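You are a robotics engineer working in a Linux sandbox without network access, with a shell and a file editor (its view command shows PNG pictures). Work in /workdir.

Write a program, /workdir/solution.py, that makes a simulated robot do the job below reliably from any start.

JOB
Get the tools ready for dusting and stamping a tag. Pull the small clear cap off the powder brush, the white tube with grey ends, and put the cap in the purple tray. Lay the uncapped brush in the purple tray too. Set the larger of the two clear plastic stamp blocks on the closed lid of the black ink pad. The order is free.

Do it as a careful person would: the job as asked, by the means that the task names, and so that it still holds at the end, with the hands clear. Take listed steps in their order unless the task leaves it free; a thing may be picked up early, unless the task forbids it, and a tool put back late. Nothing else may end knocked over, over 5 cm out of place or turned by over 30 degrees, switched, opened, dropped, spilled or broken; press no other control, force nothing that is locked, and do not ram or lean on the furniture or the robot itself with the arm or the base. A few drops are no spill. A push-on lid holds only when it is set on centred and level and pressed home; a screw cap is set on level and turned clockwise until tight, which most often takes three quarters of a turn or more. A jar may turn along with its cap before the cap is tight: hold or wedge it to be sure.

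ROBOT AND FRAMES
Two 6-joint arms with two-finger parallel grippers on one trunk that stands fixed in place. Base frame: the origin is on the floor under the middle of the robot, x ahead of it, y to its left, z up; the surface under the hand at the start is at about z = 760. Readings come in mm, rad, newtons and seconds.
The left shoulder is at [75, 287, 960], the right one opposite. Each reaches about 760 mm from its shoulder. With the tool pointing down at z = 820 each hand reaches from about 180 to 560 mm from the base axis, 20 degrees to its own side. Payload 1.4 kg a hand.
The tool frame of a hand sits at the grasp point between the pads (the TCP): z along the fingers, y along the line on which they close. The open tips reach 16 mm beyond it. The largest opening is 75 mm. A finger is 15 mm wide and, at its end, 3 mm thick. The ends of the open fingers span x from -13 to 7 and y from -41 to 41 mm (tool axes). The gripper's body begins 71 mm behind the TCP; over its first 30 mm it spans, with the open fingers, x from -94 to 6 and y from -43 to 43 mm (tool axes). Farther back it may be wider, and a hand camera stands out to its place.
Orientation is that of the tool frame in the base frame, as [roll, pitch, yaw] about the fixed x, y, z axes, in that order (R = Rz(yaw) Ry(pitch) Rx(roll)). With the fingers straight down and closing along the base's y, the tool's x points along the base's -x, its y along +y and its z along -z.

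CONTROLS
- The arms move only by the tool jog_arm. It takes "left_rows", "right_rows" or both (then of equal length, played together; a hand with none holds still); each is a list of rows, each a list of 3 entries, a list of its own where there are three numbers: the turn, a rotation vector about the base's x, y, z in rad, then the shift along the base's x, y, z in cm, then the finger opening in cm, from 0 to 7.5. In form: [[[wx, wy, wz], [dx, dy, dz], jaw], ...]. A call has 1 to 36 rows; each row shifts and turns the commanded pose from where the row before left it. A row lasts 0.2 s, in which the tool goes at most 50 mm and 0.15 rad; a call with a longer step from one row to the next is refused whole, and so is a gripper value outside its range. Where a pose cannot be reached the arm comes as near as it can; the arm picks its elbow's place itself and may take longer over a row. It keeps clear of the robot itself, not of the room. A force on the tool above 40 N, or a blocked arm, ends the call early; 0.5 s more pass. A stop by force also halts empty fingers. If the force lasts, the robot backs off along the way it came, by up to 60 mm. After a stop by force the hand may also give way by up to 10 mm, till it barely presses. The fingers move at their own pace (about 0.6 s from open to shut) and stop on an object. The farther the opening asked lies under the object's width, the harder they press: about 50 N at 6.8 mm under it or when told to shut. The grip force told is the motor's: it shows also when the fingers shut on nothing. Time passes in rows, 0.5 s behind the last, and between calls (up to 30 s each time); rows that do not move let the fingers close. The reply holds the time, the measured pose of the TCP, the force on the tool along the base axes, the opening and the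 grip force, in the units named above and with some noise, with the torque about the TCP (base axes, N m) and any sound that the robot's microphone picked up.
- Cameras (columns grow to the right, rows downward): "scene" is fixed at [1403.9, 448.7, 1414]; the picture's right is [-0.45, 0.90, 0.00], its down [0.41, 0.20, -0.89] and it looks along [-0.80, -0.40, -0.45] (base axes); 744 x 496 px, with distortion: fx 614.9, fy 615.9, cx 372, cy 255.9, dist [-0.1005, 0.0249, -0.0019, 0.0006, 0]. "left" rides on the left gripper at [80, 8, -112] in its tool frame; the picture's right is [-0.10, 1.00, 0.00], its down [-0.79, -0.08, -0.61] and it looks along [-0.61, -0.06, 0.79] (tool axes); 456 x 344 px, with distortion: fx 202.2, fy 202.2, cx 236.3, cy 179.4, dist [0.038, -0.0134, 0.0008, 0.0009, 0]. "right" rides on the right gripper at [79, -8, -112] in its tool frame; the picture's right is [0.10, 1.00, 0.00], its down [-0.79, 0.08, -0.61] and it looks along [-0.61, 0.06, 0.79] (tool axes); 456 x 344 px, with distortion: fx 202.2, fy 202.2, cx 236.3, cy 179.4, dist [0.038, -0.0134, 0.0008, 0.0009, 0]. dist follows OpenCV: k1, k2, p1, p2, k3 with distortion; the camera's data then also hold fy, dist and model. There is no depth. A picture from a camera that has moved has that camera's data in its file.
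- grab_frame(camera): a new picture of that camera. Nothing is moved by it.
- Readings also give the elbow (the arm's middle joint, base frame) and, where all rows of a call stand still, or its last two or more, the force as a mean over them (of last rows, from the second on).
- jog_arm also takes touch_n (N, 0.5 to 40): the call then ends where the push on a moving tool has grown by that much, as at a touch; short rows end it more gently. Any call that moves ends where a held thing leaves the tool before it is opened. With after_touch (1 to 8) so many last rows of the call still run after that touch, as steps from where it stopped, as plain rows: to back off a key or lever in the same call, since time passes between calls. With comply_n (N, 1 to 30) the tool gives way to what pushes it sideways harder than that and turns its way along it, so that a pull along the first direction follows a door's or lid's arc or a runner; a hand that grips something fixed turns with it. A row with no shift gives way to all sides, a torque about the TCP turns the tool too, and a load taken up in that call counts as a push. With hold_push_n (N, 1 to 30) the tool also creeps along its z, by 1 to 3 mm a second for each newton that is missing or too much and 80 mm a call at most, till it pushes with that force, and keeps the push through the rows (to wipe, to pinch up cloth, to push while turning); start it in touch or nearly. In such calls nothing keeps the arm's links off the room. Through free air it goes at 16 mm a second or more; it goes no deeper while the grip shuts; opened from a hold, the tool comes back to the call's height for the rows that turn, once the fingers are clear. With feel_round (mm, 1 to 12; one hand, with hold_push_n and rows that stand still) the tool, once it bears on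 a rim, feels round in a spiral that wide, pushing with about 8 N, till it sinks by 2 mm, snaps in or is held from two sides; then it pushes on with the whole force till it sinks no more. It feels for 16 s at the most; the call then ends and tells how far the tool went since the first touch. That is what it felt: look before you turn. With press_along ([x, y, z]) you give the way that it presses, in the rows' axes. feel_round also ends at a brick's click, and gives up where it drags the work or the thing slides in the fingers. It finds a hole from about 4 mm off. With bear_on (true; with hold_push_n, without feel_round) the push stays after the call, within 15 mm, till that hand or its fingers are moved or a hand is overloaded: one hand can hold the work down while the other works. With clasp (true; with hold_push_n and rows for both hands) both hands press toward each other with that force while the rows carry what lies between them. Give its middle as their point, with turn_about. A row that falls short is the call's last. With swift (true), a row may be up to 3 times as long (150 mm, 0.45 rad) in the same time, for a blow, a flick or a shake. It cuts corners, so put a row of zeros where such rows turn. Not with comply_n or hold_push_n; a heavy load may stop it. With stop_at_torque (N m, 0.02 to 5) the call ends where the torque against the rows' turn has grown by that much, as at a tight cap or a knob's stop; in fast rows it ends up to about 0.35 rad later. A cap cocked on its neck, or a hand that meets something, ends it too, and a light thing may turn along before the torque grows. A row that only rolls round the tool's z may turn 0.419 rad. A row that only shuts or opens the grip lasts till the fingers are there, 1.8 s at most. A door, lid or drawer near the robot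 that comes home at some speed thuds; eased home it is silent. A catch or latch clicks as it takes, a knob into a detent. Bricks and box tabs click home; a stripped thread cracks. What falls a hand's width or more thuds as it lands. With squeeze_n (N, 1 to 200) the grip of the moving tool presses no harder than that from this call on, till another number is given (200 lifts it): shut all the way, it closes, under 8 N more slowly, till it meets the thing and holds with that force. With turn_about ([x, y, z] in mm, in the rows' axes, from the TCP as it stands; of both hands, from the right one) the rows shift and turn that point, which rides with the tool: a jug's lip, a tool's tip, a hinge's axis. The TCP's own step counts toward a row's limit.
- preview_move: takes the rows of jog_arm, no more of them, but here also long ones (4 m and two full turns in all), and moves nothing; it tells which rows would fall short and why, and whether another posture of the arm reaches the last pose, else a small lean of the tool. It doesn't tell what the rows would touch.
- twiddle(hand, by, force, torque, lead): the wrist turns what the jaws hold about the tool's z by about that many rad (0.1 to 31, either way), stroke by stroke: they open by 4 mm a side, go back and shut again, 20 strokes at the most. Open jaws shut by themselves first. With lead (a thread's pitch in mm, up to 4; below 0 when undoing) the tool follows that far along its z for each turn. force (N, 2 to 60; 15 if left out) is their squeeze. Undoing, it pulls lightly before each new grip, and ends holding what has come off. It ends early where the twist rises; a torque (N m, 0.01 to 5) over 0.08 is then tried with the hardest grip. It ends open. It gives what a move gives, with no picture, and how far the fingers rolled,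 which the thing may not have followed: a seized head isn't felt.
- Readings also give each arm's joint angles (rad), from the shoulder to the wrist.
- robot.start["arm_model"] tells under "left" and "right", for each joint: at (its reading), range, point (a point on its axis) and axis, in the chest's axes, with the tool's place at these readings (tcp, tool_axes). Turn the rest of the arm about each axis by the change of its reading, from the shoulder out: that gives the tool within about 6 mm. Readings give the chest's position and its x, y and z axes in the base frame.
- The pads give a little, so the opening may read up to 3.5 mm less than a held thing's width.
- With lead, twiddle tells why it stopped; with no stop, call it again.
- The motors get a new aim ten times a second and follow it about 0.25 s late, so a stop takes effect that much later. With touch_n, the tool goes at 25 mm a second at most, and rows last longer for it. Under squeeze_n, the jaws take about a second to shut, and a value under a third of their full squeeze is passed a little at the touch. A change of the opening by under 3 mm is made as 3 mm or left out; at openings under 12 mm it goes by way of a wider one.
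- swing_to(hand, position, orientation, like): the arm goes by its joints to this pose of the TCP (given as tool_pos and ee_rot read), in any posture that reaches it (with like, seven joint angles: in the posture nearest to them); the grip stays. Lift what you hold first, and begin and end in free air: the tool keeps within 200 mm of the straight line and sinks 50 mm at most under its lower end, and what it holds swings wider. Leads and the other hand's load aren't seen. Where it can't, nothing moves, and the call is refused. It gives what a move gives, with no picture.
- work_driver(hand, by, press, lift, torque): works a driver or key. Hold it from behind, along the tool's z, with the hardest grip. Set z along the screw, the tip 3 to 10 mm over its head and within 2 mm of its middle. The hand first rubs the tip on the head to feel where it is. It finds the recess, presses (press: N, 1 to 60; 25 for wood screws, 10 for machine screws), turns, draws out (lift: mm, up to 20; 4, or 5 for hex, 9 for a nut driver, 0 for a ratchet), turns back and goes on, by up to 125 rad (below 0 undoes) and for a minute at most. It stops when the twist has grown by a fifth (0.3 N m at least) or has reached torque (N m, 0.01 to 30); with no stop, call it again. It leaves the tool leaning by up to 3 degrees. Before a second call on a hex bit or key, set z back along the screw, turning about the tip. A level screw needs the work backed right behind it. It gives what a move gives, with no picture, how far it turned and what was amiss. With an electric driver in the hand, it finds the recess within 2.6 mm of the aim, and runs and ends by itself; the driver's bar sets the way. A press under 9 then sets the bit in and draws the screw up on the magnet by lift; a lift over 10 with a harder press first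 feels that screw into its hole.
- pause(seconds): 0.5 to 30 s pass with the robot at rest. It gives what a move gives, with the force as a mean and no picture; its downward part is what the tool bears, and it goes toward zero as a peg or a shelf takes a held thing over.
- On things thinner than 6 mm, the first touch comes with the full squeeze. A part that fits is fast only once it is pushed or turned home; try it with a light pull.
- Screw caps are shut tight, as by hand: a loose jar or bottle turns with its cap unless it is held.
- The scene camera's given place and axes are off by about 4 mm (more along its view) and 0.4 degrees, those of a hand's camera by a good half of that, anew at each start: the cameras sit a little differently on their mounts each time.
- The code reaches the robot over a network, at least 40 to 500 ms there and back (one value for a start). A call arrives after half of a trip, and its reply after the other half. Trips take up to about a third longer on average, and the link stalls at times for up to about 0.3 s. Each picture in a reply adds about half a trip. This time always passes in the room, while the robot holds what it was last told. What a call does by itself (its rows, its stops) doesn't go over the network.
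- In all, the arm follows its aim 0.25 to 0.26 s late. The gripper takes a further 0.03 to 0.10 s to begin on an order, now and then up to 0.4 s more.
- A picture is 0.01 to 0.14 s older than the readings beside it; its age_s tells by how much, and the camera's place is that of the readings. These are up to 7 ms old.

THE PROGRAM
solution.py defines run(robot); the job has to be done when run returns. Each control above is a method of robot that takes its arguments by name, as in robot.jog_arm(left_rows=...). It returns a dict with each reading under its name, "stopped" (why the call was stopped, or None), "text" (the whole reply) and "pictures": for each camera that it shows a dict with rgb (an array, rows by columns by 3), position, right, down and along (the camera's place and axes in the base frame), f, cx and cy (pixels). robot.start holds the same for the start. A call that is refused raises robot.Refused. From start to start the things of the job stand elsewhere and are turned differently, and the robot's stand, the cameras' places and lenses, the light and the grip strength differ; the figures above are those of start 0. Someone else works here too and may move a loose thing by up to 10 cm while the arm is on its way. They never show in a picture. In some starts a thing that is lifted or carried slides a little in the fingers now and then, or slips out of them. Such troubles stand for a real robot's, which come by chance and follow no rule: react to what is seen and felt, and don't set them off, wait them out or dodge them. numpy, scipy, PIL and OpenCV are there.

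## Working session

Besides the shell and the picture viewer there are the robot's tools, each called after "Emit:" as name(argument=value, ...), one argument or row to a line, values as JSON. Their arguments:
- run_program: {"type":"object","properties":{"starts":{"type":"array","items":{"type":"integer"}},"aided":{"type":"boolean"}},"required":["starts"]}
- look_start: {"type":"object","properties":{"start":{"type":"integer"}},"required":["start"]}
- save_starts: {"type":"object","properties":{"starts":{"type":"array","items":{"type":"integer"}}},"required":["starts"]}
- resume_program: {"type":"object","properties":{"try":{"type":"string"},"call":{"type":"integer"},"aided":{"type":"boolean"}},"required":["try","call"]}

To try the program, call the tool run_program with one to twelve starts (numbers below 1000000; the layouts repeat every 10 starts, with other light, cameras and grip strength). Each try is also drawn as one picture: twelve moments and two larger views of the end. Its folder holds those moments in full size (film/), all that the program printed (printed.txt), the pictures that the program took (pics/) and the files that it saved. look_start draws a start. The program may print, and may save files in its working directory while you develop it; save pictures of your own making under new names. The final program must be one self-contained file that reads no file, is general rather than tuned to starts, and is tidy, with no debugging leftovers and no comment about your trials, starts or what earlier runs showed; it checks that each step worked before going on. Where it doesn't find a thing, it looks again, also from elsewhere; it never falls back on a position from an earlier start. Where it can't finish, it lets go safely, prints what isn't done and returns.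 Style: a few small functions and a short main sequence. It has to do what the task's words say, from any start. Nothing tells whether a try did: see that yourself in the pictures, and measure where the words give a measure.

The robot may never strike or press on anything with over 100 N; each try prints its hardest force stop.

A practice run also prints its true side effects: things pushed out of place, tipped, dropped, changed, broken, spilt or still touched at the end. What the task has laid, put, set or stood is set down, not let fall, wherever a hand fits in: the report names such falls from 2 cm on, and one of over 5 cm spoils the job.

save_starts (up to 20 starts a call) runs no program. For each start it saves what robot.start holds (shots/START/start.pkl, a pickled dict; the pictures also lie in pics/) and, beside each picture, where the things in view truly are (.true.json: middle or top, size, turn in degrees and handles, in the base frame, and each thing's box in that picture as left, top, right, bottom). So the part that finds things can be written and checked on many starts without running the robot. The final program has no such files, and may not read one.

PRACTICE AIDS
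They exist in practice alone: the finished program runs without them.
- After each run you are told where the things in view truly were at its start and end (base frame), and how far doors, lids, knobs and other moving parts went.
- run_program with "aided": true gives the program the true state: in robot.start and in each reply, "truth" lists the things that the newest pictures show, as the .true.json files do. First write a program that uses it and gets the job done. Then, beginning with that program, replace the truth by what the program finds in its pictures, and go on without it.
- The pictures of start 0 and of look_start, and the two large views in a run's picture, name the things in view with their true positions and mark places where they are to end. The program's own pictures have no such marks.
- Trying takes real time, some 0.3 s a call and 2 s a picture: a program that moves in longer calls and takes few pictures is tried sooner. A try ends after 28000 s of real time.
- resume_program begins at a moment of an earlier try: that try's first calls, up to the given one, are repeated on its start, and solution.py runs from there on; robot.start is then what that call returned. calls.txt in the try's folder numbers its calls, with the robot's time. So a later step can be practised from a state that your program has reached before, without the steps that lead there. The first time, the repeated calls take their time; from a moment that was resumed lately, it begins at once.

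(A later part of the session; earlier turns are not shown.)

```bash
cd /workdir && sed -n 1,520p solution.py
```

```text
"""Uncap the powder brush, lay cap and brush in the tray, and set the large stamp on the ink pad.

Lengths are in mm and poses are 4 x 4 matrices in the base frame. A hand's readings are off by
degrees, so a hand always works from the pose in which its own camera has just seen the thing.
"""
from collections import namedtuple
from itertools import product
from operator import itemgetter

import cv2
import numpy as np
from numpy.linalg import inv, norm
from scipy.optimize import least_squares
from scipy.spatial import ConvexHull
from scipy.spatial.transform import Rotation

TABLE = 760.0
X, Y, Z = np.eye(3)
DEG = np.pi / 180
FIRST = itemgetter(0)


class Setback(Exception):
    """A step did not work; it may be tried again."""


# ---------------------------------------------------------------- geometry

def frame(place=(0, 0, 0), turn=(0, 0, 0)):
    pose = np.eye(4)
    pose[:3, :3] = Rotation.from_rotvec(turn).as_matrix()
    pose[:3, 3] = place
    return pose


def apply(pose, points):
    return points @ pose[:3, :3].T + pose[:3, 3]


def nudged(pose, shift=(0, 0, 0), turn=(0, 0, 0)):
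    """The pose shifted along the base's axes and turned about its own origin."""
    result = frame(turn=turn) @ pose
    result[:3, 3] = pose[:3, 3] + shift
    return result


def spun(poses, axis, degrees):
    """Each of the poses turned about its own axis by each of the angles."""
    return [pose @ frame(turn=angle * DEG * axis) for pose in poses for angle in degrees]


def difference(start, end):
    """The shift and the turn that take one pose to another."""
    return end[:3, 3] - start[:3, 3], Rotation.from_matrix(end[:3, :3] @ start[:3, :3].T).as_rotvec()


def apart(one, other):
    return norm(one[:3, 3] - other[:3, 3])


def heading(angle):
    return np.stack([np.cos(angle), np.sin(angle), np.zeros_like(angle)], axis=-1)


def bearing(vector):
    return np.arctan2(vector[1], vector[0])


def unit(vectors):
    return vectors / norm(vectors, axis=-1, keepdims=True)


def ramp(value, low, high):
    return np.clip((value - low) / (high - low), 0, 1)


# ---------------------------------------------------------------- seeing

CELL = 2.5
GRID = np.stack(np.meshgrid(np.arange(130, 860, CELL), np.arange(-480, 480, CELL), [0.0]), axis=-1)[:, :, 0]

# Doubt about a pose: mm along and degrees about the base's x, y and z.
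FROM_AFAR, FROM_HAND, SEEN_BEFORE = (30, 30, 0.5, 0.5, 0.5, 15), (30, 30, 8, 3, 3, 15), (10, 10, 3, 1.5, 1.5, 4)
IN_HAND, IN_AIR = (6, 6, 4, 4, 4, 4), (15, 15, 15, 4, 4, 4)
Sighting = namedtuple("Sighting", "pose support")
Edge = namedtuple("Edge", "points outward contrast weight")


def blurred(image, sigma):
    return cv2.GaussianBlur(image, (0, 0), sigma)


class Picture:
    """A camera's picture, as colour cues measured against the white of the table."""

    def __init__(self, data, sight=np.inf, slack=FROM_AFAR):
        self.data, self.sight, self.slack = data, sight, slack
        self.eye = np.asarray(data["position"], float)
        self.axes = np.array([data["right"], data["down"], data["along"]], float)
        rgb = blurred(data["rgb"].astype(np.float32), 0.7)
        top = self.sample(rgb, self.project(GRID + TABLE * Z)).reshape(-1, 3)
        pale = top.min(axis=1)
        self.rgb = rgb / np.median(top[pale >= np.percentile(pale[pale > 0], 85)], axis=0)
        self.shade, self.light = np.sqrt(self.rgb), self.rgb.mean(axis=2)
        self.log_light = np.log(self.light + 0.03)
        red, green, blue = np.log(self.rgb + 0.03).transpose(2, 0, 1)
        self.blue, tint = blue - green, (green + blue) / 2 - red
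        neutral = ramp(abs(self.blue), 0.09, 0.05)
        plain = neutral * ramp(self.light, 0.25, 0.35)
        self.dark = ramp(self.light, 0.45, 0.25)
        self.purple = ramp(self.blue, 0.1, 0.35) * ramp(self.blue, 0.9, 0.7) * ramp(red - green, -0.05, 0.03)
        self.white = plain * ramp(abs(tint), 0.07, 0.035)
        self.grey = neutral * ramp(tint, 0.02, 0.06) * ramp(tint, 0.22, 0.14) * ramp(self.light, 0.15, 0.25)
        self.find_clear_plastic(tint, cv2.erode(plain * ramp(abs(tint), 0.12, 0.08), np.ones((3, 3))))

    def find_clear_plastic(self, tint, table):
        """The stamp's glass tints the table and is pale on black; the cap's film streaks it and washes out purple."""
        usual = cv2.blur(tint * table, (41, 41)) / (cv2.blur(table, (41, 41)) + 1e-3)
        self.glass = np.clip((tint - usual) / 0.03, -1, 1.5) * table
        gloss = cv2.morphologyEx(self.light, cv2.MORPH_OPEN, np.ones((13, 13)))
        black = cv2.erode(np.float32(gloss < 0.3), np.ones((5, 5)))
        self.pale = ramp(self.light - gloss, 0.02, 0.1) * black
        detail = blurred(abs(self.log_light - blurred(self.log_light, 2)), 1.5)
        streaks = ramp(detail - np.median(detail[table > 0.5]), 0.002, 0.012) * table
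        around = cv2.morphologyEx(blurred(self.blue, 1.5), cv2.MORPH_CLOSE, np.ones((49, 49)))
        self.film = np.where(around > 0.25, ramp(around - self.blue, 0.06, 0.16), streaks)
        self.white_or_black, self.white_or_purple = np.maximum(table, black), np.maximum(table, around > 0.25)

    def project(self, points):
        """Pixels of base-frame points; what lies far outside the view lands outside the picture."""
        d = self.data
        k1, k2, p1, p2, k3 = d["dist"]
        x, y, depth = np.moveaxis((points - self.eye) @ self.axes.T, -1, 0)
        x, y = x / np.maximum(depth, 1), y / np.maximum(depth, 1)
        r = np.minimum(x * x + y * y, 2.5)
        gain = 1 + k1 * r + k2 * r ** 2 + k3 * r ** 3
        dx, dy = 2 * p1 * x * y + p2 * (r + 2 * x * x), p1 * (r + 2 * y * y) + 2 * p2 * x * y
        near = r < 2.5
        return np.stack([d["cx"] + d["f"] * (x * gain + dx * near), d["cy"] + d["fy"] * (y * gain + dy * near)], -1)

    @staticmethod
    def sample(image, pixels):
        return cv2.remap(image, np.clip(pixels, -9, 9999).astype(np.float32), None, cv2.INTER_LINEAR)

    def shows(self, pixels):
        rows, columns = self.light.shape
        return ((pixels > 3) & (pixels < [columns - 4, rows - 4])).all(axis=-1)


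def rounded_box(length, width, radius, z):
    corners = heading(np.linspace(0, 90 * DEG, 5)) * radius + [length / 2 - radius, width / 2 - radius, z]
    return np.concatenate([corners * [i, j, 1] for i in (1, -1) for j in (1, -1)])


def ring(along, radius, count=32):
    return heading(np.arange(count) * 2 * np.pi / count)[:, [2, 0, 1]] * radius + along * X


def silhouette(cloud, eye):
    """Points on a convex body's outline as seen from the eye, and the outward directions there."""
    view = unit(cloud.mean(axis=0) - eye)
    sideways = np.linalg.svd(view[None])[2][1:]
    corners = cloud[ConvexHull((cloud - eye) @ sideways.T / ((cloud - eye) @ view)[:, None]).vertices]
    sides = np.roll(corners, -1, axis=0) - corners
    ends = np.r_[0, np.cumsum(norm(np.cross(sides, view), axis=1))]
    index, share = np.divmod(np.interp(np.arange(1, ends[-1], 3.0), ends, np.arange(len(ends))), 1)
    index = index.astype(int)
    points = corners[index] + share[:, None] * sides[index]
    outward = unit(np.cross(sides[index], points - eye))
    return points, outward * np.sign(np.sum(outward * (points - cloud.mean(axis=0)), axis=1))[:, None]


def box(u, v, length, width):
    return lambda x, y: (abs(x - u) <= length / 2) & (abs(y - v) <= width / 2)


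def arc(radius, width, middle=0.0, span=360.0):
    return lambda x, y: (abs(np.hypot(x, y) - radius) <= width / 2) & \
        (np.cos(np.arctan2(y, x) - middle * DEG) >= np.cos(span / 2 * DEG))


class Thing:
    """Its likeness finds it in a view from above, and its edges are then fitted to the picture.

    height: of its middle over the table; period, rolls: turns about z and x after which it looks the same;
    room: what it needs on the table; proof: asked of a sighting; give: scales the doubt in a fit.
    It is well placed when its ends, along its x, are within the bounds of what it rests on.
    """
    period, rolls, proof, give, tilt, ends = 180, [0], 0.5, 1, 0, [0]

    def credit(self, picture, pose):
        """From 0 to 1, how far a fit is believed: less if it is sunk into the table."""
        return ramp(pose[2, 3] - TABLE - self.height, -60, -10)


class Pad(Thing):
    name, height, room = "ink pad", 8.5, (125, 95)
    floor, bounds = 8.5, (28, 16, 25)
    cloud = np.r_[rounded_box(94, 65, 3, 8), rounded_box(92, 63, 3, -8.5)]

    def likeness(self, mean):
        flanks = [box(0, 58, 70, 12), box(0, -58, 70, 12), box(70, 0, 12, 45), box(-70, 0, 12, 45)]
        bright = np.sort([1 - mean("dark", flank) for flank in flanks], axis=0)
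        return ramp(mean("dark", box(0, 0, 90, 60)), 0.4, 1) * bright[1] * (0.5 + 0.5 * bright[0]) \
            * ramp(mean("white", arc(80, 16)), 0.1, 0.5)

    def edges(self, eye):
        return [Edge(*silhouette(self.cloud, eye), self.rim, 30)]

    def rim(self, picture, across):
        return (np.minimum(across(picture.light, 1.5), 0.8) - across(picture.light, -1.5)) / 0.3


class Tray(Thing):
    name, height, room, proof = "tray", 14.0, (190, 140), 0.38
    floor, bounds = -11.0, (78, 50, 20)
    cloud = np.r_[rounded_box(160, 110, 14, 6), rounded_box(144, 94, 8, -14)]

    def likeness(self, mean):
        halves = [mean("purple", box(u, 0, 78, 106)) for u in (-39, 39)]
        return np.minimum(*halves) * (1 - mean("purple", box(0, 0, 260, 200)))

    def edges(self, eye):
        return [Edge(*silhouette(self.cloud, eye), self.rim, 30)]

    def rim(self, picture, across):
        blue = picture.rgb[..., 2] - picture.rgb[..., 1]
        inside = across(picture.purple, -2.5) - across(picture.purple, 3.5)
        return (across(blue, -1.5) - across(blue, 1.5)) / 0.1 * ramp(inside, 0, 0.5)


class Stamp(Thing):
    """Its wall has eight scallops; its y runs through two of the hollows."""
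    name, height, period, room, radius = "large stamp", 6.5, 45, (90, 90), 31.2
    opening, squeeze, widths = 75, 25, (54, 68)

    def likeness(self, mean):
        outside = mean("glass", arc(48, 10))
        walls = np.sort([mean("glass", arc(31, 6, middle, 60)) - outside for middle in range(0, 360, 60)], axis=0)
        hollow = ramp(walls.mean(axis=0) + outside - mean("glass", arc(0, 36)), -0.05, 0.1)
        return np.sqrt(ramp(walls[1:4].mean(axis=0), 0, 1)) * hollow * ramp(mean("white", arc(0, 60)), 0.7, 0.95)

    def edges(self, eye):
        angles = np.arange(64) * 2 * np.pi / 64
        radii = self.radius - 1.5 * np.cos(8 * angles)
        return [Edge(heading(angles) * radii[:, None], heading(angles), self.wall, 30)]

    def wall(self, picture, across):
        mean = lambda offsets: np.mean([across(picture.glass + picture.pale, offset) for offset in offsets], axis=0)
        return 2.5 * (mean((-1.5, 0, 1.5)) - mean((-5, 5)))


class Brush(Thing):
    """Its x runs from the grey base to the bristles."""
    name, height, period, room, tilt, ends = "brush", 16.0, 360, (170, 65), 4 * DEG, [-60, 50]
    rolls, opening, squeeze, widths = range(-36, 37, 6), 58, 40, (23, 38)
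    along, radius = (-65.5, -63, -58, -45, -30, -15, 0, 20, 36.5), (13, 16.5, 18.2, 18.2, 17.6, 16.6, 15.4, 13.6, 12.2)
    cloud = np.concatenate(list(map(ring, along, radius)))

    def likeness(self, mean):
        base, neck = box(-56, 0, 14, 22), box(47, 0, 16, 12)
        rear, front = box(-34, 0, 14, 22), box(24, 0, 16, 12)
        flanks = sum(mean("log_light", box(-5, v, 60, 8), 0) for v in (-19, 19)) / 2
        step = lambda light, dark: ramp(mean("log_light", light, 8) - mean("log_light", dark, 8), 0.05, 0.5)
        return mean("grey", base, 8) * mean("white", box(-5, 0, 70, 16), 8) * step(rear, base) \
            * np.sqrt(step(front, neck) * ramp(mean("log_light", box(-5, 0, 60, 12), 8) - flanks, -0.1, 0.3))

    def edges(self, eye):
        points, outward = silhouette(self.cloud, eye)
        base, tube, side = points[:, 0] < -45, abs(points[:, 0] + 5) < 39, points @ np.cross(X, eye) > 0
        parts = (base, self.outline), (tube & side, self.flank), (tube & ~side, self.flank)
        edges = [Edge(points[part], outward[part], contrast, 8) for part, contrast in parts]
        for band in ring(-45, 17.9, 48), ring(36.5, 12.2, 48):
            facing = np.sum(unit(band * [0, 1, 1]) * unit(eye - band), axis=1)
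            band = band[facing > facing.max() / 3]
            edges.append(Edge(band, unit(band * X), self.band, 8))
        return [edge for edge in edges if len(edge.points) > 2]

    def credit(self, picture, pose):
        facing = unit(apply(inv(pose), picture.eye) * [0, 1, 1])

        def share(cue, start, end):
            along = np.linspace(start, end, 12)
            line = np.outer(along, X) + np.outer(np.interp(along, self.along, self.radius), facing)
            return picture.sample(cue, picture.project(apply(pose, line[None]))).mean()
        white, grey = share(picture.white, -40, 32), share(picture.grey, -62, -48)
        return super().credit(picture, pose) * (0.5 + 0.5 * ramp(white, 0.1, 0.4) * ramp(grey, 0.1, 0.3))

    def outline(self, picture, across):
        return norm(across(picture.shade, 1.5) - across(picture.shade, -1.5), axis=-1) / 0.12

    flank = outline

    def band(self, picture, across):
        return (across(picture.log_light, -1.5) - across(picture.log_light, 1.5)) / 0.25


class OfferedBrush(Brush):
    """The brush as the other hand sees it, in front of the dark fingers that hold it."""

    def flank(self, picture, across):
        return (across(picture.shade, -1.5) - across(picture.shade, 1.5)).mean(axis=-1) / 0.07


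class Cap(Thing):
    """Its x runs along it as it lies; one that stands looks, and is taken, much the same."""
    name, height, room, proof, give = "cap", 11.0, (50, 50), 0.42, np.array([1, 1, 0.15, 0.3, 0.3, 2])
    rolls, opening, squeeze, widths = range(-30, 31, 15), 50, 30, (16, 23)
    cloud = np.r_[ring(-13.5, 10.2), ring(13.5, 10.2)]

    def likeness(self, mean):
        flanks = np.minimum(*[mean("film", box(0, v, 24, 8)) for v in (-8, 8)])
        alone = ramp(mean("film", arc(30, 10)), 0.35, 0.05) * ramp(mean("white_or_purple", arc(0, 52)), 0.7, 0.95)
        return ramp(flanks * alone, 0.35, 0.95)

    def edges(self, eye):
        return [Edge(*silhouette(self.cloud, eye), self.outline, 8)]

    def credit(self, picture, pose):
        return 1

    def outline(self, picture, across):
        step = across(picture.log_light, 1.2) - across(picture.log_light, -1.2)
        washed = across(picture.blue, 1.5) - across(picture.blue, -1.5)
        return np.max([step / 0.05, -step / 0.07, washed / 0.1], axis=0) * across(picture.film, -1.5)


PAD, TRAY, STAMP, BRUSH, CAP = Pad(), Tray(), Stamp(), Brush(), Cap()


def guesses(picture, thing, count=4):
    """Resting poses at which the table, seen from above, looks most like the thing."""
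    x, y = np.meshgrid(*[np.arange(-52, 53) * CELL] * 2)
    views = {}

    def score(yaw):
        def mean(cue, region, rise=0):
            if (cue, rise) not in views:
                pixels = picture.project(GRID + (TABLE + thing.height + rise) * Z)
                views[cue, rise] = picture.sample(getattr(picture, cue), pixels)
            kernel = region(x * np.cos(yaw) + y * np.sin(yaw), y * np.cos(yaw) - x * np.sin(yaw))
            return cv2.filter2D(views[cue, rise], -1, kernel / kernel.sum(), borderType=cv2.BORDER_CONSTANT)
        return thing.likeness(mean)

    yaws = np.arange(0, thing.period, 8 if thing is BRUSH else 15) * DEG
    scores = np.nan_to_num(list(map(score, yaws))) * (norm(GRID + TABLE * Z - picture.eye, axis=2) < picture.sight)
    for _ in range(count):
        turn, *cell = np.unravel_index(scores.argmax(), scores.shape)
        yield scores.max(), frame(GRID[tuple(cell)] + (TABLE + thing.height) * Z, yaws[turn] * Z)
        scores[:, norm(GRID - GRID[tuple(cell)], axis=2) < 20] = 0


def trace(picture, pose, edge, reach):
    """Where the picture shows a model edge: pixels, the directions across it, and how clear it is there."""
    pixels = picture.project(apply(pose, edge.points))
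    normals = unit(picture.project(apply(pose, edge.points + edge.outward)) - pixels)
    steps = np.arange(-reach, reach, 0.25)
    line = lambda offset: pixels[:, None] + (steps[:, None] + offset) * normals[:, None]
    contrast = edge.contrast(picture, lambda image, offset: picture.sample(image, line(offset)))
    best = np.argmax(contrast * np.exp(-0.5 * (steps / reach) ** 2), axis=1)
    found = pixels + steps[best, None] * normals
    return found, normals, ramp(contrast[np.arange(len(best)), best], 0.2, 1) * picture.shows(found)


def fit(picture, thing, guess, slack):
    """Fit the thing's edges to the picture from a guess with this doubt; support is the share that was found."""
    slack = np.array(slack) * [1, 1, 1, DEG, DEG, DEG] * thing.give
    pixels_per_mm = picture.data["f"] / norm(guess[:3, 3] - picture.eye)
    change = np.zeros(6)
    posed = lambda c: nudged(guess, c[:3] * slack[:3], c[3:] * slack[3:])
    for reach in np.maximum(np.array([12, 7, 4, 2.5, 2, 2]) * pixels_per_mm, 2.5):
        edges = thing.edges(apply(inv(posed(change)), picture.eye))
        found, normals, clear = map(np.concatenate, zip(*[trace(picture, posed(change), e, reach) for e in edges]))
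        points = np.concatenate([edge.points for edge in edges])
        trust = clear * np.concatenate([np.full(len(e.points), np.sqrt(e.weight / len(e.points))) for e in edges])
        miss = lambda c: np.sum((picture.project(apply(posed(c), points)) - found) * normals, axis=1)
        cost = lambda c: np.r_[trust * np.arcsinh(miss(c) / (0.3 + reach / 8)), c]
        change = least_squares(cost, change, max_nfev=12).x
    tally = np.c_[clear * (abs(miss(change)) < 1.2), np.where(picture.shows(found), 1, 0.3)]
    parts = np.split(tally, np.cumsum([len(edge.points) for edge in edges])[:-1])
    return Sighting(posed(change), np.mean([np.sqrt(np.divide(*part.sum(axis=0))) for part in parts]) ** 2)


def refit(picture, thing, guess, slack, spread):
    """Slide the thing's edges over the picture by up to spread mm, and fit it from the guess and the best places."""
    sight = unit(guess[:3, 3] - picture.eye)
    steps = np.arange(-spread, spread + 1, 2.0)
    shifts = (steps[:, None, None] * picture.axes[0] + steps[:, None] * picture.axes[1]).reshape(-1, 3)
    starts = []
    for farther, twist in product(steps[len(steps) // 2 % 5::5], (-6 * DEG, 0, 6 * DEG)):
        pose = nudged(guess, farther * sight, twist * sight)
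        scores = 0
        for edge in thing.edges(apply(inv(pose), picture.eye)):
            rim = lambda offset: apply(pose, edge.points + offset * edge.outward)[::2]
            line = lambda offset: picture.project(shifts[:, None] + rim(offset))
            contrast = edge.contrast(picture, lambda image, offset: picture.sample(image, line(offset)))
            scores += np.sqrt(np.clip(contrast, 0, 1).mean(axis=1))
        starts.append((scores.max(), nudged(pose, shifts[scores.argmax()])))
    poses = [guess] + [pose for _, pose in sorted(starts, key=FIRST, reverse=True)[:5]]
    return max((fit(picture, thing, pose, slack) for pose in poses), key=lambda seen: seen.support)


def candidates(picture, thing):
    """Fits of the thing at the likeliest places in the picture, each with its merit."""
    found = []
    for likeness, guess in guesses(picture, thing):
        away = unit((guess[:3, 3] - picture.eye) * [1, 1, 0])
        for far in 0, -10, 10:
            seen = fit(picture, thing, nudged(guess, far * away), picture.slack)
            found.append((seen.support * np.sqrt(max(likeness, 0)), seen.pose))
    return found


def search(picture, thing, expected=None, slack=FROM_HAND):
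    """The thing's pose in the picture, or None; less proof is asked where it is expected."""
    found = []
    if expected is not None:
        seen = fit(picture, thing, expected, slack)
        if seen.support > 0.75:
            return seen.pose
        for seen in seen, refit(picture, thing, expected, slack, 30):
            found.append((seen.support + (0.2 if apart(expected, seen.pose) < 6 else 0.1), seen.pose))
    found += candidates(picture, thing)
    merit, pose = max(((merit * thing.credit(picture, pose), pose) for merit, pose in found), key=FIRST)
    return pose if merit > thing.proof else None


def stamp_at_pad(picture, pad):
    """The stamp's pose where it lies on the lid, leans on the pad or lies beside it, or None."""
    spots = np.array(list(product(range(-100, 101, 2), range(-86, 87, 2), [0])), float)
    beyond = spots - np.clip(spots, (-47, -32.5, 0), (47, 32.5, 0))
    gap = norm(beyond, axis=1, keepdims=True)
    slope = 2 * PAD.height / (gap + 29) * (gap > 0) * (gap < STAMP.radius)
    turns = np.cross(Z, beyond) * slope / np.maximum(gap, 1e-6)
    spots[:, 2:] = STAMP.height * np.cos(slope) + np.where(gap > 0, 28 * np.sin(slope) - PAD.height, PAD.height)
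    axes = Rotation.from_rotvec(turns).as_matrix().transpose(0, 2, 1)

    def share(radius):
        pixels = picture.project(apply(pad, spots[:, None] + radius * heading(np.arange(0, 360, 6) * DEG) @ axes))
        wall = picture.sample(np.clip(picture.glass + picture.pale, 0, 1), pixels).sum(axis=1)
        return wall / np.maximum(picture.sample(picture.white_or_black, pixels).sum(axis=1), 40)

    scores = share(STAMP.radius) - (share(STAMP.radius - 8) + share(STAMP.radius + 7)) / 2
    best = scores.argmax()
    starts = spun([pad @ frame(spots[best], turns[best])], Z, (0, 15, 30))
    seen = max((fit(picture, STAMP, pose, IN_HAND) for pose in starts), key=lambda seen: seen.support)
    return seen.pose if seen.support + scores[best] > 0.92 else None

# ---------------------------------------------------------------- moving

DOWN = frame(turn=np.pi * X)
FRICTION = np.array([0.18, 0.65, 0.38, 0.25, 0.18, 0.3]) * DEG
OPEN = 75.0


def raised(pose, height):
    """A tool pose higher up, and drawn back along its lean."""
    return nudged(pose, height * (Z - 0.5 * pose[:3, 2] * [1, 1, 0]))


class Hand:
    """One arm with its gripper and camera."""

    def __init__(self, robot, side):
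        self.robot, self.side = robot, side
        self.sign = 1 if side == "left" else -1
        self.shoulder = np.array([60, 300 * self.sign, 960.0])
        self.home = frame((270, 380 * self.sign, 950), np.pi * Z) @ DOWN
        self.jaw, self.heard = OPEN, ""
        self.load, self.held, self.barred = None, None, []
        self.read(robot.start)
        self.command = self.pose

    def read(self, reply):
        self.pose = frame(reply[self.side + "_tool_pos"])
        self.pose[:3, :3] = Rotation.from_euler("xyz", reply[self.side + "_ee_rot"]).as_matrix()
        self.width = reply[self.side + "_width"]
        self.heard += "".join(line for line in reply["text"].splitlines() if line.startswith("heard"))

    def joints(self, pose):
        """Joint angles for a tool pose, and the distance from shoulder to wrist that it asks for."""
        x, _, z, place = pose[:3].T
        wrist = place - 166.3 * z - 44 * x - self.shoulder
        out, side = heading(bearing(wrist)), heading(bearing(wrist) + np.pi / 2)
        pitch = np.arctan2(-z[2], z @ out)
        far, high = wrist @ out - 20 - 74 * np.cos(pitch), wrist[2] + 74 * np.sin(pitch)
        span = np.hypot(far, high)
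        corner = lambda a, b: np.arccos(np.clip((a * a + span * span - b * b) / (2 * a * span), -1, 1))
        upper = np.arctan2(high, far) + corner(264, 252.2)
        fore = np.arctan2(high, far) - corner(252.2, 264) - 0.2402
        level = -np.sin(pitch) * out - np.cos(pitch) * Z
        roll = np.arctan2(x @ np.cross(z, level), x @ level)
        angles = bearing(wrist), np.pi / 2 - upper, upper - fore, pitch + fore, np.arcsin(z @ side), roll
        return np.array(angles), span

    def pose_at(self, q):
        """The tool pose for these joint angles."""
        return frame(self.shoulder, q[0] * Z) @ frame(20 * X, q[1] * Y) @ frame(264 * Z, (q[2] - np.pi / 2) * Y) \
            @ frame((245, 0, 60), q[3] * Y) @ frame(74 * X, q[4] * Z) @ frame(turn=q[5] * X) \
            @ frame((166.3, 0, -44), np.pi / 2 * Y)

    def strain(self, pose):
        """How near a pose comes to the arm's limits: 0 is easy, 1 is the end of the range."""
        q, span = self.joints(pose)
        return max(ramp(span, 470, 514), ramp(span, 200, 140), ramp(abs(q[3]), 1.25, 1.53),
                   ramp(abs(q[4]), 1.1, 1.5), ramp(abs(q[5]), 1.6, 2.05))

    def refuse(self, pose):
        """Give up a pose that the arm cannot take, and remember it."""
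        self.barred.append(pose)
        raise Setback(f"the {self.side} hand cannot reach there")

    def play(self, poses, **options):
        """Send tool poses, a row each."""
        rows = []
        for shift, turn in map(difference, [self.command] + poses, poses):
            count = int(max(norm(shift) / 45, norm(turn) / 0.14)) + 1
            rows += [[(turn / count).tolist(), (shift / count / 10).tolist(), self.jaw / 10]] * count
        for first in range(0, len(rows), 36):
            reply = self.robot.jog_arm(**{self.side + "_rows": rows[first:first + 36]}, **options)
```

```bash
cd /workdir && sed -n 521,1060p solution.py
```

```text
            self.read(reply)
            if reply["stopped"]:
                self.command = self.pose
                raise Setback(f"the {self.side} hand {reply['stopped']}")
            if "out of reach" in reply["text"]:
                self.command = self.pose
                self.refuse(poses[-1])
        self.command = poses[-1]

    def follow(self, path):
        """Follow tool poses, leading each joint by its friction."""
        now = self.joints(self.pose)[0]
        lead = self.joints(self.command)[0] - now
        poses = []
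        for pose in path:
            q = self.joints(pose)[0]
            way = np.clip((q - now) / (0.1 * DEG), -1, 1)
            lead = way * np.clip(np.sign(way) * lead, FRICTION, 4 * FRICTION)
            poses.append(self.pose_at(q + lead))
            now = q
        self.play(poses)

    def move(self, goal, step=20.0, within=None):
        """Go straight to a pose, in steps of some mm; with a tolerance, correct by the readings."""
        for _ in range(4 if within else 1):
            shift, turn = difference(self.pose, goal)
            count = int(max(norm(shift) / step, norm(turn) / 0.08)) + 1
            self.follow([nudged(self.pose, shift * s, turn * s) for s in np.arange(1, count + 1) / count])
            if within and apart(self.pose, goal) < within:
                break

    def travel(self, goal):
        """Go to a far pose by the joints, without sagging on the way."""
        if self.strain(goal) >= 1:
            self.refuse(goal)
        start, end = self.joints(self.pose)[0], self.joints(goal)[0]
        count = int(max(apart(self.pose, goal) / 25, norm(end - start) / 0.08)) + 2
        shares = np.arange(1, count + 1) / count
        path = [self.pose_at(start + (end - start) * s) for s in shares]
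        for pose, share in zip(path, shares):
            pose[2, 3] = max(pose[2, 3], self.pose[2, 3] + (goal[2, 3] - self.pose[2, 3]) * share)
        self.follow(path)

    def touch_down(self, goal, doubt):
        """Sink to a pose and on past it, by the doubt at most, until the readings stop following."""
        self.move(nudged(goal, doubt * Z), step=8)
        for height in np.arange(doubt - 3, -doubt - 1, -3):
            before = self.pose[2, 3]
            self.move(nudged(goal, height * Z))
            if before - self.pose[2, 3] < 1.2 and self.pose[2, 3] - goal[2, 3] > height + 2.5:
                return

    def ease_off(self):
        """Stop pressing down; a hand that leans makes room for its lower finger."""
        self.play([nudged(self.pose, (3 + 10 * abs(self.pose[2, 1])) * Z)])

    def grip(self, thing, pose):
        """Shut on a thing that lies at this pose, and check by the opening that it is held."""
        self.load, self.held, self.jaw = thing, inv(self.pose) @ pose, 0.0
        self.play([self.command] * 3, squeeze_n=thing.squeeze)
        if not self.holds():
            raise Setback(f"the {self.side} hand missed the {thing.name}")

    def holds(self):
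        """Whether the opening still fits the load."""
        self.read(self.robot.pause(seconds=0.5))
        return self.load.widths[0] < self.width < self.load.widths[1]

    def open(self, width=OPEN):
        self.load, self.jaw = None, min(width, OPEN)
        self.play([self.command] * 2)

    def withdraw(self):
        """Rise clear of the table, if the hand is down there."""
        if self.pose[2, 3] < TABLE + 70:
            self.move(nudged(self.pose, 35 * Z), step=10, within=8)
            self.move(raised(self.pose, 30))

    def park(self):
        self.withdraw()
        if not self.load:
            self.jaw = OPEN
        if apart(self.pose, self.home) > 30:
            self.travel(self.home)

    def picture(self):
        return Picture(self.robot.grab_frame(camera=self.side)["pictures"][self.side], 420, FROM_HAND)


# ---------------------------------------------------------------- planning

def resting(thing, pose):
    """The pose levelled and set on the table."""
    return frame([*pose[:2, 3], TABLE + thing.height], bearing(pose[:3, 0]) * Z)


def along_sight(pose, eye, rise):
    """The pose slid toward an eye until it has risen by so much."""
    sight = eye - pose[:3, 3]
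    return nudged(pose, sight * rise / sight[2])


def unrolled(pose, across):
    """The same axis of a round thing, with its y as near to a direction as can be."""
    return pose @ frame(turn=np.arctan2(across @ pose[:3, 2], across @ pose[:3, 1]) * X)


def alike(thing, poses):
    """All the poses in which a thing would look and lie the same."""
    return spun(spun(poses, Z, range(0, 360, thing.period)), X, thing.rolls)


def lying(thing, place, degrees):
    """The poses of a thing at rest on a place, turned by these angles."""
    return [pose @ frame(thing.height * Z, thing.tilt * Y) for pose in spun([place], Z, degrees)]


def pinch(point, pitch, flip=0):
    """A grasp from above in a thing's frame: the point lies between the finger ends; pitch lowers the camera."""
    return frame(point, flip * DEG * Z) @ frame(turn=pitch * DEG * Y) @ DOWN @ frame((2, 0, -11))


BEYOND_REACH, CHEST_FRONT, CHEST_TOP = 100, 165, 850
HAND_CAMERA = np.array([73, 0, -112])
HAND_CORNERS = np.array([HAND_CAMERA, (-75, 42, -59), (-75, -42, -59), (-10, 42, -29), (-10, -42, -29)])
GRASPS = {STAMP: [pinch((0, 0, pitch / 10), pitch) for pitch in (0, 10, 20, 30)],
          BRUSH: [pinch((max(pitch - 27, -12), 0, -4), pitch, flip)
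                  for flip, steepest in ((0, 35), (180, 14)) for pitch in range(0, steepest + 1, 7)],
          CAP: [pinch((0, 0, pitch / 10 - 7), pitch) for pitch in (0, 15, 30)]}
LOOKOUTS = [pinch((0, 0, 150), 5), pinch((70, 0, 130), 30), pinch((160, 0, 140), 45)]
CAP_ON_BRUSH, CAP_PULL = frame(51.6 * X, 90 * DEG * Y), pinch((0, 0, 4), 30)


def crowding(tool):
    """From 0 to 1, how near the hand comes to the robot's chest, or its camera to looking past it."""
    x, _, z = apply(tool, HAND_CORNERS).T
    gap = np.hypot(np.maximum(x - CHEST_FRONT, 0), np.maximum(z - CHEST_TOP, 0)).min()
    return max(ramp(gap, 60, 25), ramp(x[0] - CHEST_FRONT, 25, -15))


def effort(hand, tool):
    """The cost of a tool pose: strain, crowding, lean, and the turn to get there."""
    strain = max(hand.strain(tool), hand.strain(raised(tool, 70)))
    lean, turn = 4 * tool[2, 1] ** 2 + 0.5 * tool[2, 0] ** 2, norm(difference(hand.pose, tool)[1])
    barred = any(apart(tool, pose) < 100 and norm(difference(tool, pose)[1]) < 12 * DEG for pose in hand.barred)
    return 2 * strain ** 2 + 4 * crowding(tool) ** 2 + lean + 0.02 * turn + BEYOND_REACH * (barred or strain > 0.97)


def easiest(hand, poses, grasp):
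    """The least effort with which a hand can have this grasp on a thing at one of the poses, and that tool pose."""
    return min(((effort(hand, pose @ grasp), pose @ grasp) for pose in poses), key=FIRST)


def planner(bench, hand, thing, grasps, targets):
    """A function of the thing's pose: the least effort to carry it to a target, and the tool pose that picks it up."""
    onward = [easiest(hand, alike(thing, targets), grasp)[0] for grasp in grasps]

    def plan(pose):
        tools = [(twin @ grasp, later) for grasp, later in zip(grasps, onward) for twin in alike(thing, [pose])]
        return min(((effort(hand, tool) + bench.clash(thing, tool) + later, tool) for tool, later in tools), key=FIRST)
    return plan


def on_lid(pad):
    return lying(STAMP, pad @ frame(PAD.floor * Z), range(0, 45, 9))


def in_corners(tray):
    """The cap's poses in the tray; it may lean toward the robot, for reach."""
    corners = [tray @ frame((u, v, TRAY.floor + CAP.height)) for u in (-50, 50) for v in (-26, 26)]
    return [nudged(pose, turn=-lean * DEG * Y) for pose in spun(corners, Z, range(0, 180, 15)) for lean in (0, 8, 16)]


def along_tray(tray, cap):
    """The brush's poses in the tray, on the side away from the cap."""
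    side = -1 if apply(inv(tray), cap[:3, 3])[1] > 0 else 1
    return lying(BRUSH, tray @ frame((0, 14 * side, TRAY.floor)), (0, 180))


# ---------------------------------------------------------------- the bench

class Bench:
    """The two hands, and where the things were last seen."""

    def __init__(self, robot):
        self.robot = robot
        self.hands = self.left, self.right = Hand(robot, "left"), Hand(robot, "right")
        self.places, self.lost = {}, set()
        self.bare, self.chance = None, np.random.default_rng(0)

    def note(self, thing, pose):
        """Remember where a thing is, in that one of its like poses which is nearest to the last."""
        last = self.places.get(thing, pose)
        pose = max(spun([pose], Z, range(0, 360, thing.period)), key=lambda twin: twin[:3, 0] @ last[:3, 0])
        self.places[thing] = resting(thing, pose)
        self.lost.discard(thing)
        return pose

    def miss(self, thing, why):
        self.lost.add(thing)
        raise Setback(f"the {thing.name} is {why}")

    def near(self, thing, other):
        return {thing, other} <= self.places.keys() and apart(self.places[thing], self.places[other]) < 110

    def clash(self, thing, tool):
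        """The cost of the open fingers coming down on or near the other things."""
        tips = apply(tool, np.outer([-1, 1], Y * thing.opening / 2) + 16 * Z)
        depths = [(np.array(other.room) / 2 - abs(apply(inv(pose), tips)[:, :2])).min(axis=1)
                  for other, pose in self.places.items() if other is not thing]
        return 3 * ramp(np.array(depths), 0, 30).sum()

    def overview(self):
        return Picture(self.robot.grab_frame(camera="scene")["pictures"]["scene"])

    def survey(self):
        """Find the things, and the bare table, from afar."""
        picture = self.overview()
        bare = picture.white.copy()
        for thing in STAMP, PAD, BRUSH, TRAY:
            pose = search(picture, thing)
            if pose is not None:
                self.note(thing, pose)
                cover = np.concatenate([rounded_box(*thing.room, 20, z) for z in (-thing.height, thing.height)])
                cv2.fillConvexPoly(bare, cv2.convexHull(picture.project(apply(pose, cover)).astype(np.int32)), 1.0)
        self.bare = picture.sample(cv2.medianBlur(bare, 5), picture.project(GRID + TABLE * Z)) > 0.5

    def clear_spot(self, but):
        """A bare place on the table that is handy for both arms."""
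        bare = self.bare.copy()
        for thing in self.places.keys() - {but}:
            x, y, _ = np.moveaxis(apply(inv(self.places[thing]), GRID + TABLE * Z), -1, 0)
            bare &= ~box(0, 0, *thing.room)(x, y)
        room = cv2.distanceTransform(bare.astype(np.uint8), cv2.DIST_L2, 5) * CELL
        reach = np.max([norm(GRID - hand.shoulder * [1, 1, 0], axis=2) for hand in self.hands], axis=0)
        cramped = np.maximum(CHEST_FRONT + 170 - GRID[..., 0], 0)
        merit = np.minimum(room, 110) - 0.6 * np.maximum(reach - 500, 0) - cramped
        return frame(GRID[np.unravel_index(merit.argmax(), merit.shape)] + TABLE * Z)

    def look_at(self, hand, point):
        """Bring the hand's camera to bear on a point of the table; tells whether it could."""
        ways = spun([frame([*point[:2], TABLE])], Z, self.chance.uniform(0, 360, 24))
        cost, tool = min((easiest(hand, ways, view) for view in LOOKOUTS), key=FIRST)
        if cost < BEYOND_REACH:
            hand.travel(tool)
        return cost < BEYOND_REACH

    def views(self, hand, last):
        """Pictures of the table from one place after another: from afar, over the last place, then all around."""
        for each in self.hands:
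            each.park()
        yield self.overview()
        points = [hand.shoulder + far * heading(-hand.sign * angle * DEG)
                  for far, angle in product((270, 410, 560), (5, 30, 55))]
        if last is not None:
            points = sorted(points + [last[:3, 3]], key=lambda point: norm(point - last[:3, 3]))
        yield from (hand.picture() for point in points if self.look_at(hand, point))

    def locate(self, picture, thing, expected=None, slack=FROM_HAND):
        """Search a picture for a thing; the stamp may lie on the pad, and the cap is taken to lie on the table."""
        if thing is STAMP and picture.slack is FROM_HAND and self.near(STAMP, PAD):
            pad = search(picture, PAD, self.places[PAD])
            pose = None if pad is None else stamp_at_pad(picture, pad)
            if pose is not None:
                return pose
            if expected is not None and (abs(apply(inv(self.places[PAD]), expected[:3, 3])[:2]) < (60, 45)).all():
                expected = None
        pose = search(picture, thing, expected, slack)
        if thing is CAP and pose is not None:
            return along_sight(pose, picture.eye, TABLE + CAP.height - pose[2, 3])
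        return pose

    def find(self, hand, thing):
        """Where the thing is. If it is lost, look for it; from afar only a new place is believed."""
        last = self.places.get(thing)
        if last is not None and thing not in self.lost:
            return last
        for picture in self.views(hand, last):
            pose = self.locate(picture, thing)
            if pose is not None and (picture.slack is FROM_HAND or last is None or apart(last, pose) > 25):
                return resting(thing, self.note(thing, pose))
        self.miss(thing, "nowhere to be seen")

    def see(self, picture, thing, expected, slack=FROM_HAND):
        """The pose of a thing that a hand's picture should show."""
        pose = self.locate(picture, thing, expected, slack)
        if pose is None:
            self.miss(thing, "not where it was")
        return self.note(thing, pose)

    def approach(self, hand, thing, choose, heights):
        """Come down over a thing, looking again at each height; choose gives the tool pose for the thing's pose."""
        pose = self.find(hand, thing)
        for _ in range(2):
            hand.travel(raised(choose(pose), heights[0]))
            pose = self.see(hand.picture(), thing, pose)
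            shift, turn = difference(hand.pose, raised(choose(pose), heights[0]))
            if norm(shift) < 30 and norm(turn) < 20 * DEG:
                break
        stance = inv(pose) @ choose(pose)
        for height in heights[1:]:
            hand.move(raised(pose @ stance, height), within=2.5)
            before, pose = pose, self.see(hand.picture(), thing, pose, SEEN_BEFORE)
            if apart(before, pose) > 20:
                raise Setback(f"the {thing.name} has moved")
        if hand.strain(pose @ stance) >= 1:
            hand.refuse(pose @ stance)
        return pose, pose @ stance


# ---------------------------------------------------------------- handling

def check_grip(hand):
    """Make sure that the load is still held; for the brush, measure how it lies in the fingers now."""
    if not hand.holds():
        raise Setback(f"the {hand.load.name} has slipped away")
    if hand.load is BRUSH:
        seen = refit(hand.picture(), BRUSH, hand.pose @ hand.held, IN_HAND, 16)
        if seen.support > 0.45:
            hand.held = inv(hand.pose) @ seen.pose
        hand.held = unrolled(hand.held, Y * np.sign(hand.held[1, 1]))


def feel_for_cap(hand, tool, pose):
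    """The cap is too faint to show its distance; the table's height tells where it is on the line of sight."""
    hand.touch_down(tool, 12)
    felt = along_sight(pose, apply(raised(tool, 25), HAND_CAMERA), hand.pose[2, 3] - tool[2, 3])
    hand.ease_off()
    hand.move(nudged(tool, difference(pose, felt)[0] + 3 * Z), within=2)
    return felt


def pick(bench, hand, thing, plan):
    """Come down on a thing by sight, grip it and lift it."""
    hand.open()
    pose, tool = bench.approach(hand, thing, lambda pose: plan(pose)[1], (75, 45, 25))
    hand.jaw = thing.opening
    hand.move(nudged(tool, 22 * Z), within=1.5)
    if thing is CAP:
        pose = feel_for_cap(hand, tool, pose)
    else:
        hand.move(tool, step=8, within=2.5)
        if hand.pose[2, 3] > tool[2, 3] + 2:
            hand.ease_off()
    hand.grip(thing, pose)
    hand.held[1, 3] = 0
    hand.move(nudged(hand.pose, 45 * Z), step=12)
    check_grip(hand)


def put(bench, hand, tool, doubt):
    """Set the load down with the tool at about this pose, and draw back."""
    hand.move(nudged(tool, 18 * Z), within=2)
    hand.touch_down(tool, doubt)
    bench.note(hand.load, hand.pose @ hand.held)
    hand.ease_off()
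    hand.open(hand.width + 14)
    hand.withdraw()


def put_aside(bench, hand, later=lambda pose: 0):
    """Lay the load on bare table, turned so that the later effort is least."""
    check_grip(hand)
    thing = hand.load
    stance = lambda pose: easiest(hand, alike(thing, [pose]), inv(hand.held))
    options = lying(thing, bench.clear_spot(thing), range(0, thing.period, 15))
    tool = stance(min(options, key=lambda pose: stance(pose)[0] + later(pose)))[1]
    hand.travel(raised(tool, 50))
    put(bench, hand, tool, 12)
    hand.park()


def pick_anyhow(bench, thing):
    """Pick up a thing that lies badly, with the hand and the grasp that suit it best."""
    spots = lying(thing, bench.clear_spot(thing), range(0, thing.period, 30))
    options = [(hand, planner(bench, hand, thing, GRASPS[thing], spots)) for hand in bench.hands]
    hand, plan = min(options, key=lambda option: option[1](bench.places[thing])[0] + 10 * bool(option[0].load))
    if hand.load:
        put_aside(bench, hand)
    pick(bench, hand, thing, plan)


def fetch(bench, hand, thing, grasps, targets):
    """Get a thing into the hand, held so that it can be brought to one of the targets."""
    if hand.load is thing:
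        return check_grip(hand)
    if hand.load:
        put_aside(bench, hand)
    plan = planner(bench, hand, thing, grasps, targets)
    other = bench.left if hand is bench.right else bench.right
    if other.load is not thing:
        other.park()
        if plan(bench.find(hand, thing))[0] >= BEYOND_REACH:
            pick_anyhow(bench, thing)
    for holder in bench.hands:
        if holder.load is thing:
            put_aside(bench, holder, lambda pose: plan(pose)[0])
    pick(bench, hand, thing, plan)


def lies_well(bench, hand, thing, ground):
    """Whether the hand, from where it is, sees the thing well placed on or in its ground."""
    picture = hand.picture()
    base, pose = [bench.see(picture, each, bench.places[each]) for each in (ground, thing)]
    return (abs(apply(inv(base) @ pose, np.outer(thing.ends, X))) < ground.bounds).all()


def place(bench, hand, thing, ground, berths, heights):
    """Set a thing on or in its ground, at the handiest berth, unless it has come to lie there; check by sight."""
    if thing in bench.lost:
        point = bench.find(hand, thing)[:3, 3]
        if bench.near(thing, ground) and bench.look_at(hand, point) and lies_well(bench, hand, thing, ground):
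            return
    fetch(bench, hand, thing, GRASPS[thing], berths(bench.find(hand, ground)))
    choose = lambda pose: easiest(hand, alike(thing, berths(pose)), inv(hand.held))[1]
    put(bench, hand, bench.approach(hand, ground, choose, heights)[1], 9)
    if not lies_well(bench, hand, thing, ground):
        bench.miss(thing, f"not well placed on the {ground.name}")


def at_cap(brush, back=0):
    """The tool pose that pinches the cap on the brush, or one some way back from it."""
    return brush @ CAP_ON_BRUSH @ CAP_PULL @ frame(-back * Z)


def offer_brush(bench):
    """Hold the brush out to the left hand, cap up, over bare table; gives its pose."""
    left, right = bench.hands
    spot = bench.clear_spot(BRUSH) @ frame(90 * Z)
    poses = spun(spun([nudged(spot, far * X) for far in (0, 30, -30)], Z, range(80, 150, 5)), Y, [-45])
    fetch(bench, right, BRUSH, GRASPS[BRUSH][:1], poses)

    def cost(pose):
        pull = effort(left, at_cap(pose)) + effort(left, at_cap(pose, 80)) + 0.2 * left.joints(at_cap(pose))[0][4] ** 2
        return effort(right, pose @ inv(right.held)) + pull + apart(pose, spot) / 100

    brush = min(poses, key=cost)
    right.move(nudged(right.pose, 20 * Z))
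    right.travel(brush @ inv(right.held))
    check_grip(right)
    return right.pose @ right.held


def pull_cap(hand, brush):
    """Close in on the offered brush by sight, pinch its cap, and pull along the axis."""
    across = brush[:3, 1]
    for spread, back in (50, 40), (16, 15), (10, 0), (6, 0):
        seen = refit(hand.picture(), OfferedBrush(), brush, IN_AIR, spread)
        if seen.support < 0.55:
            raise Setback(f"the {hand.side} hand does not see the brush")
        brush = unrolled(seen.pose, across)
        hand.move(at_cap(brush, back), within=1.5)
    hand.grip(CAP, brush @ CAP_ON_BRUSH)
    hand.held = inv(CAP_PULL)
    hand.play([nudged(hand.command, far * brush[:3, 0]) for far in np.r_[3:25:3, 28:53:6]])
    check_grip(hand)


def regroup(bench):
    """Note what has left the fingers, and get the hands clear of the work."""
    for hand in bench.hands:
        if hand.load and not hand.holds():
            bench.note(hand.load, hand.pose @ hand.held)
            bench.lost.add(hand.load)
            hand.open(hand.width + 14)
        hand.withdraw()
        if not hand.load:
            hand.park()


# ---------------------------------------------------------------- the steps

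def set_stamp(bench):
    place(bench, bench.right, STAMP, PAD, on_lid, (30, 20))


def uncap(bench):
    """The cap is off if it has popped, or if both hands have kept their hold through the pull."""
    brush, (left, right) = offer_brush(bench), bench.hands
    left.travel(nudged(at_cap(brush, 75), bench.chance.uniform(-8, 8, 3)))
    left.heard, width = "", right.width
    try:
        pull_cap(left, brush)
        if not right.holds() or abs(right.width - width) > 2:
            raise Setback("the brush has slipped")
    except Setback:
        if "pop" not in left.heard:
            left.open()
            left.move(left.pose @ frame(-50 * Z))
            raise


def stow_cap(bench):
    place(bench, bench.left, CAP, TRAY, in_corners, (46, 32))


def stow_brush(bench):
    cap = bench.places.get(CAP, frame())
    place(bench, bench.left, BRUSH, TRAY, lambda tray: along_tray(tray, cap), (46, 32))


def free_hands(bench):
    for hand in bench.hands:
        if hand.load:
            put_aside(bench, hand)


def attempt(step, bench, aim, tries=6):
    """Take a step until it works; tells whether it did."""
    for _ in range(tries):
        try:
            regroup(bench)
            step(bench)
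            return True
        except (Setback, bench.robot.Refused) as setback:
            print(f"Setback while trying to {aim}: {setback}")
    print(f"NOT DONE: {aim}")
    return False


def run(robot):
    bench = Bench(robot)
    attempt(Bench.survey, bench, "look over the table")
    attempt(set_stamp, bench, "set the large stamp on the ink pad")
    if attempt(uncap, bench, "pull the cap off the brush"):
        attempt(stow_cap, bench, "put the cap in the tray")
        attempt(stow_brush, bench, "lay the brush in the tray")
    else:
        print("NOT DONE: put the cap and the brush in the tray")
    attempt(free_hands, bench, "let go and stand clear")
```

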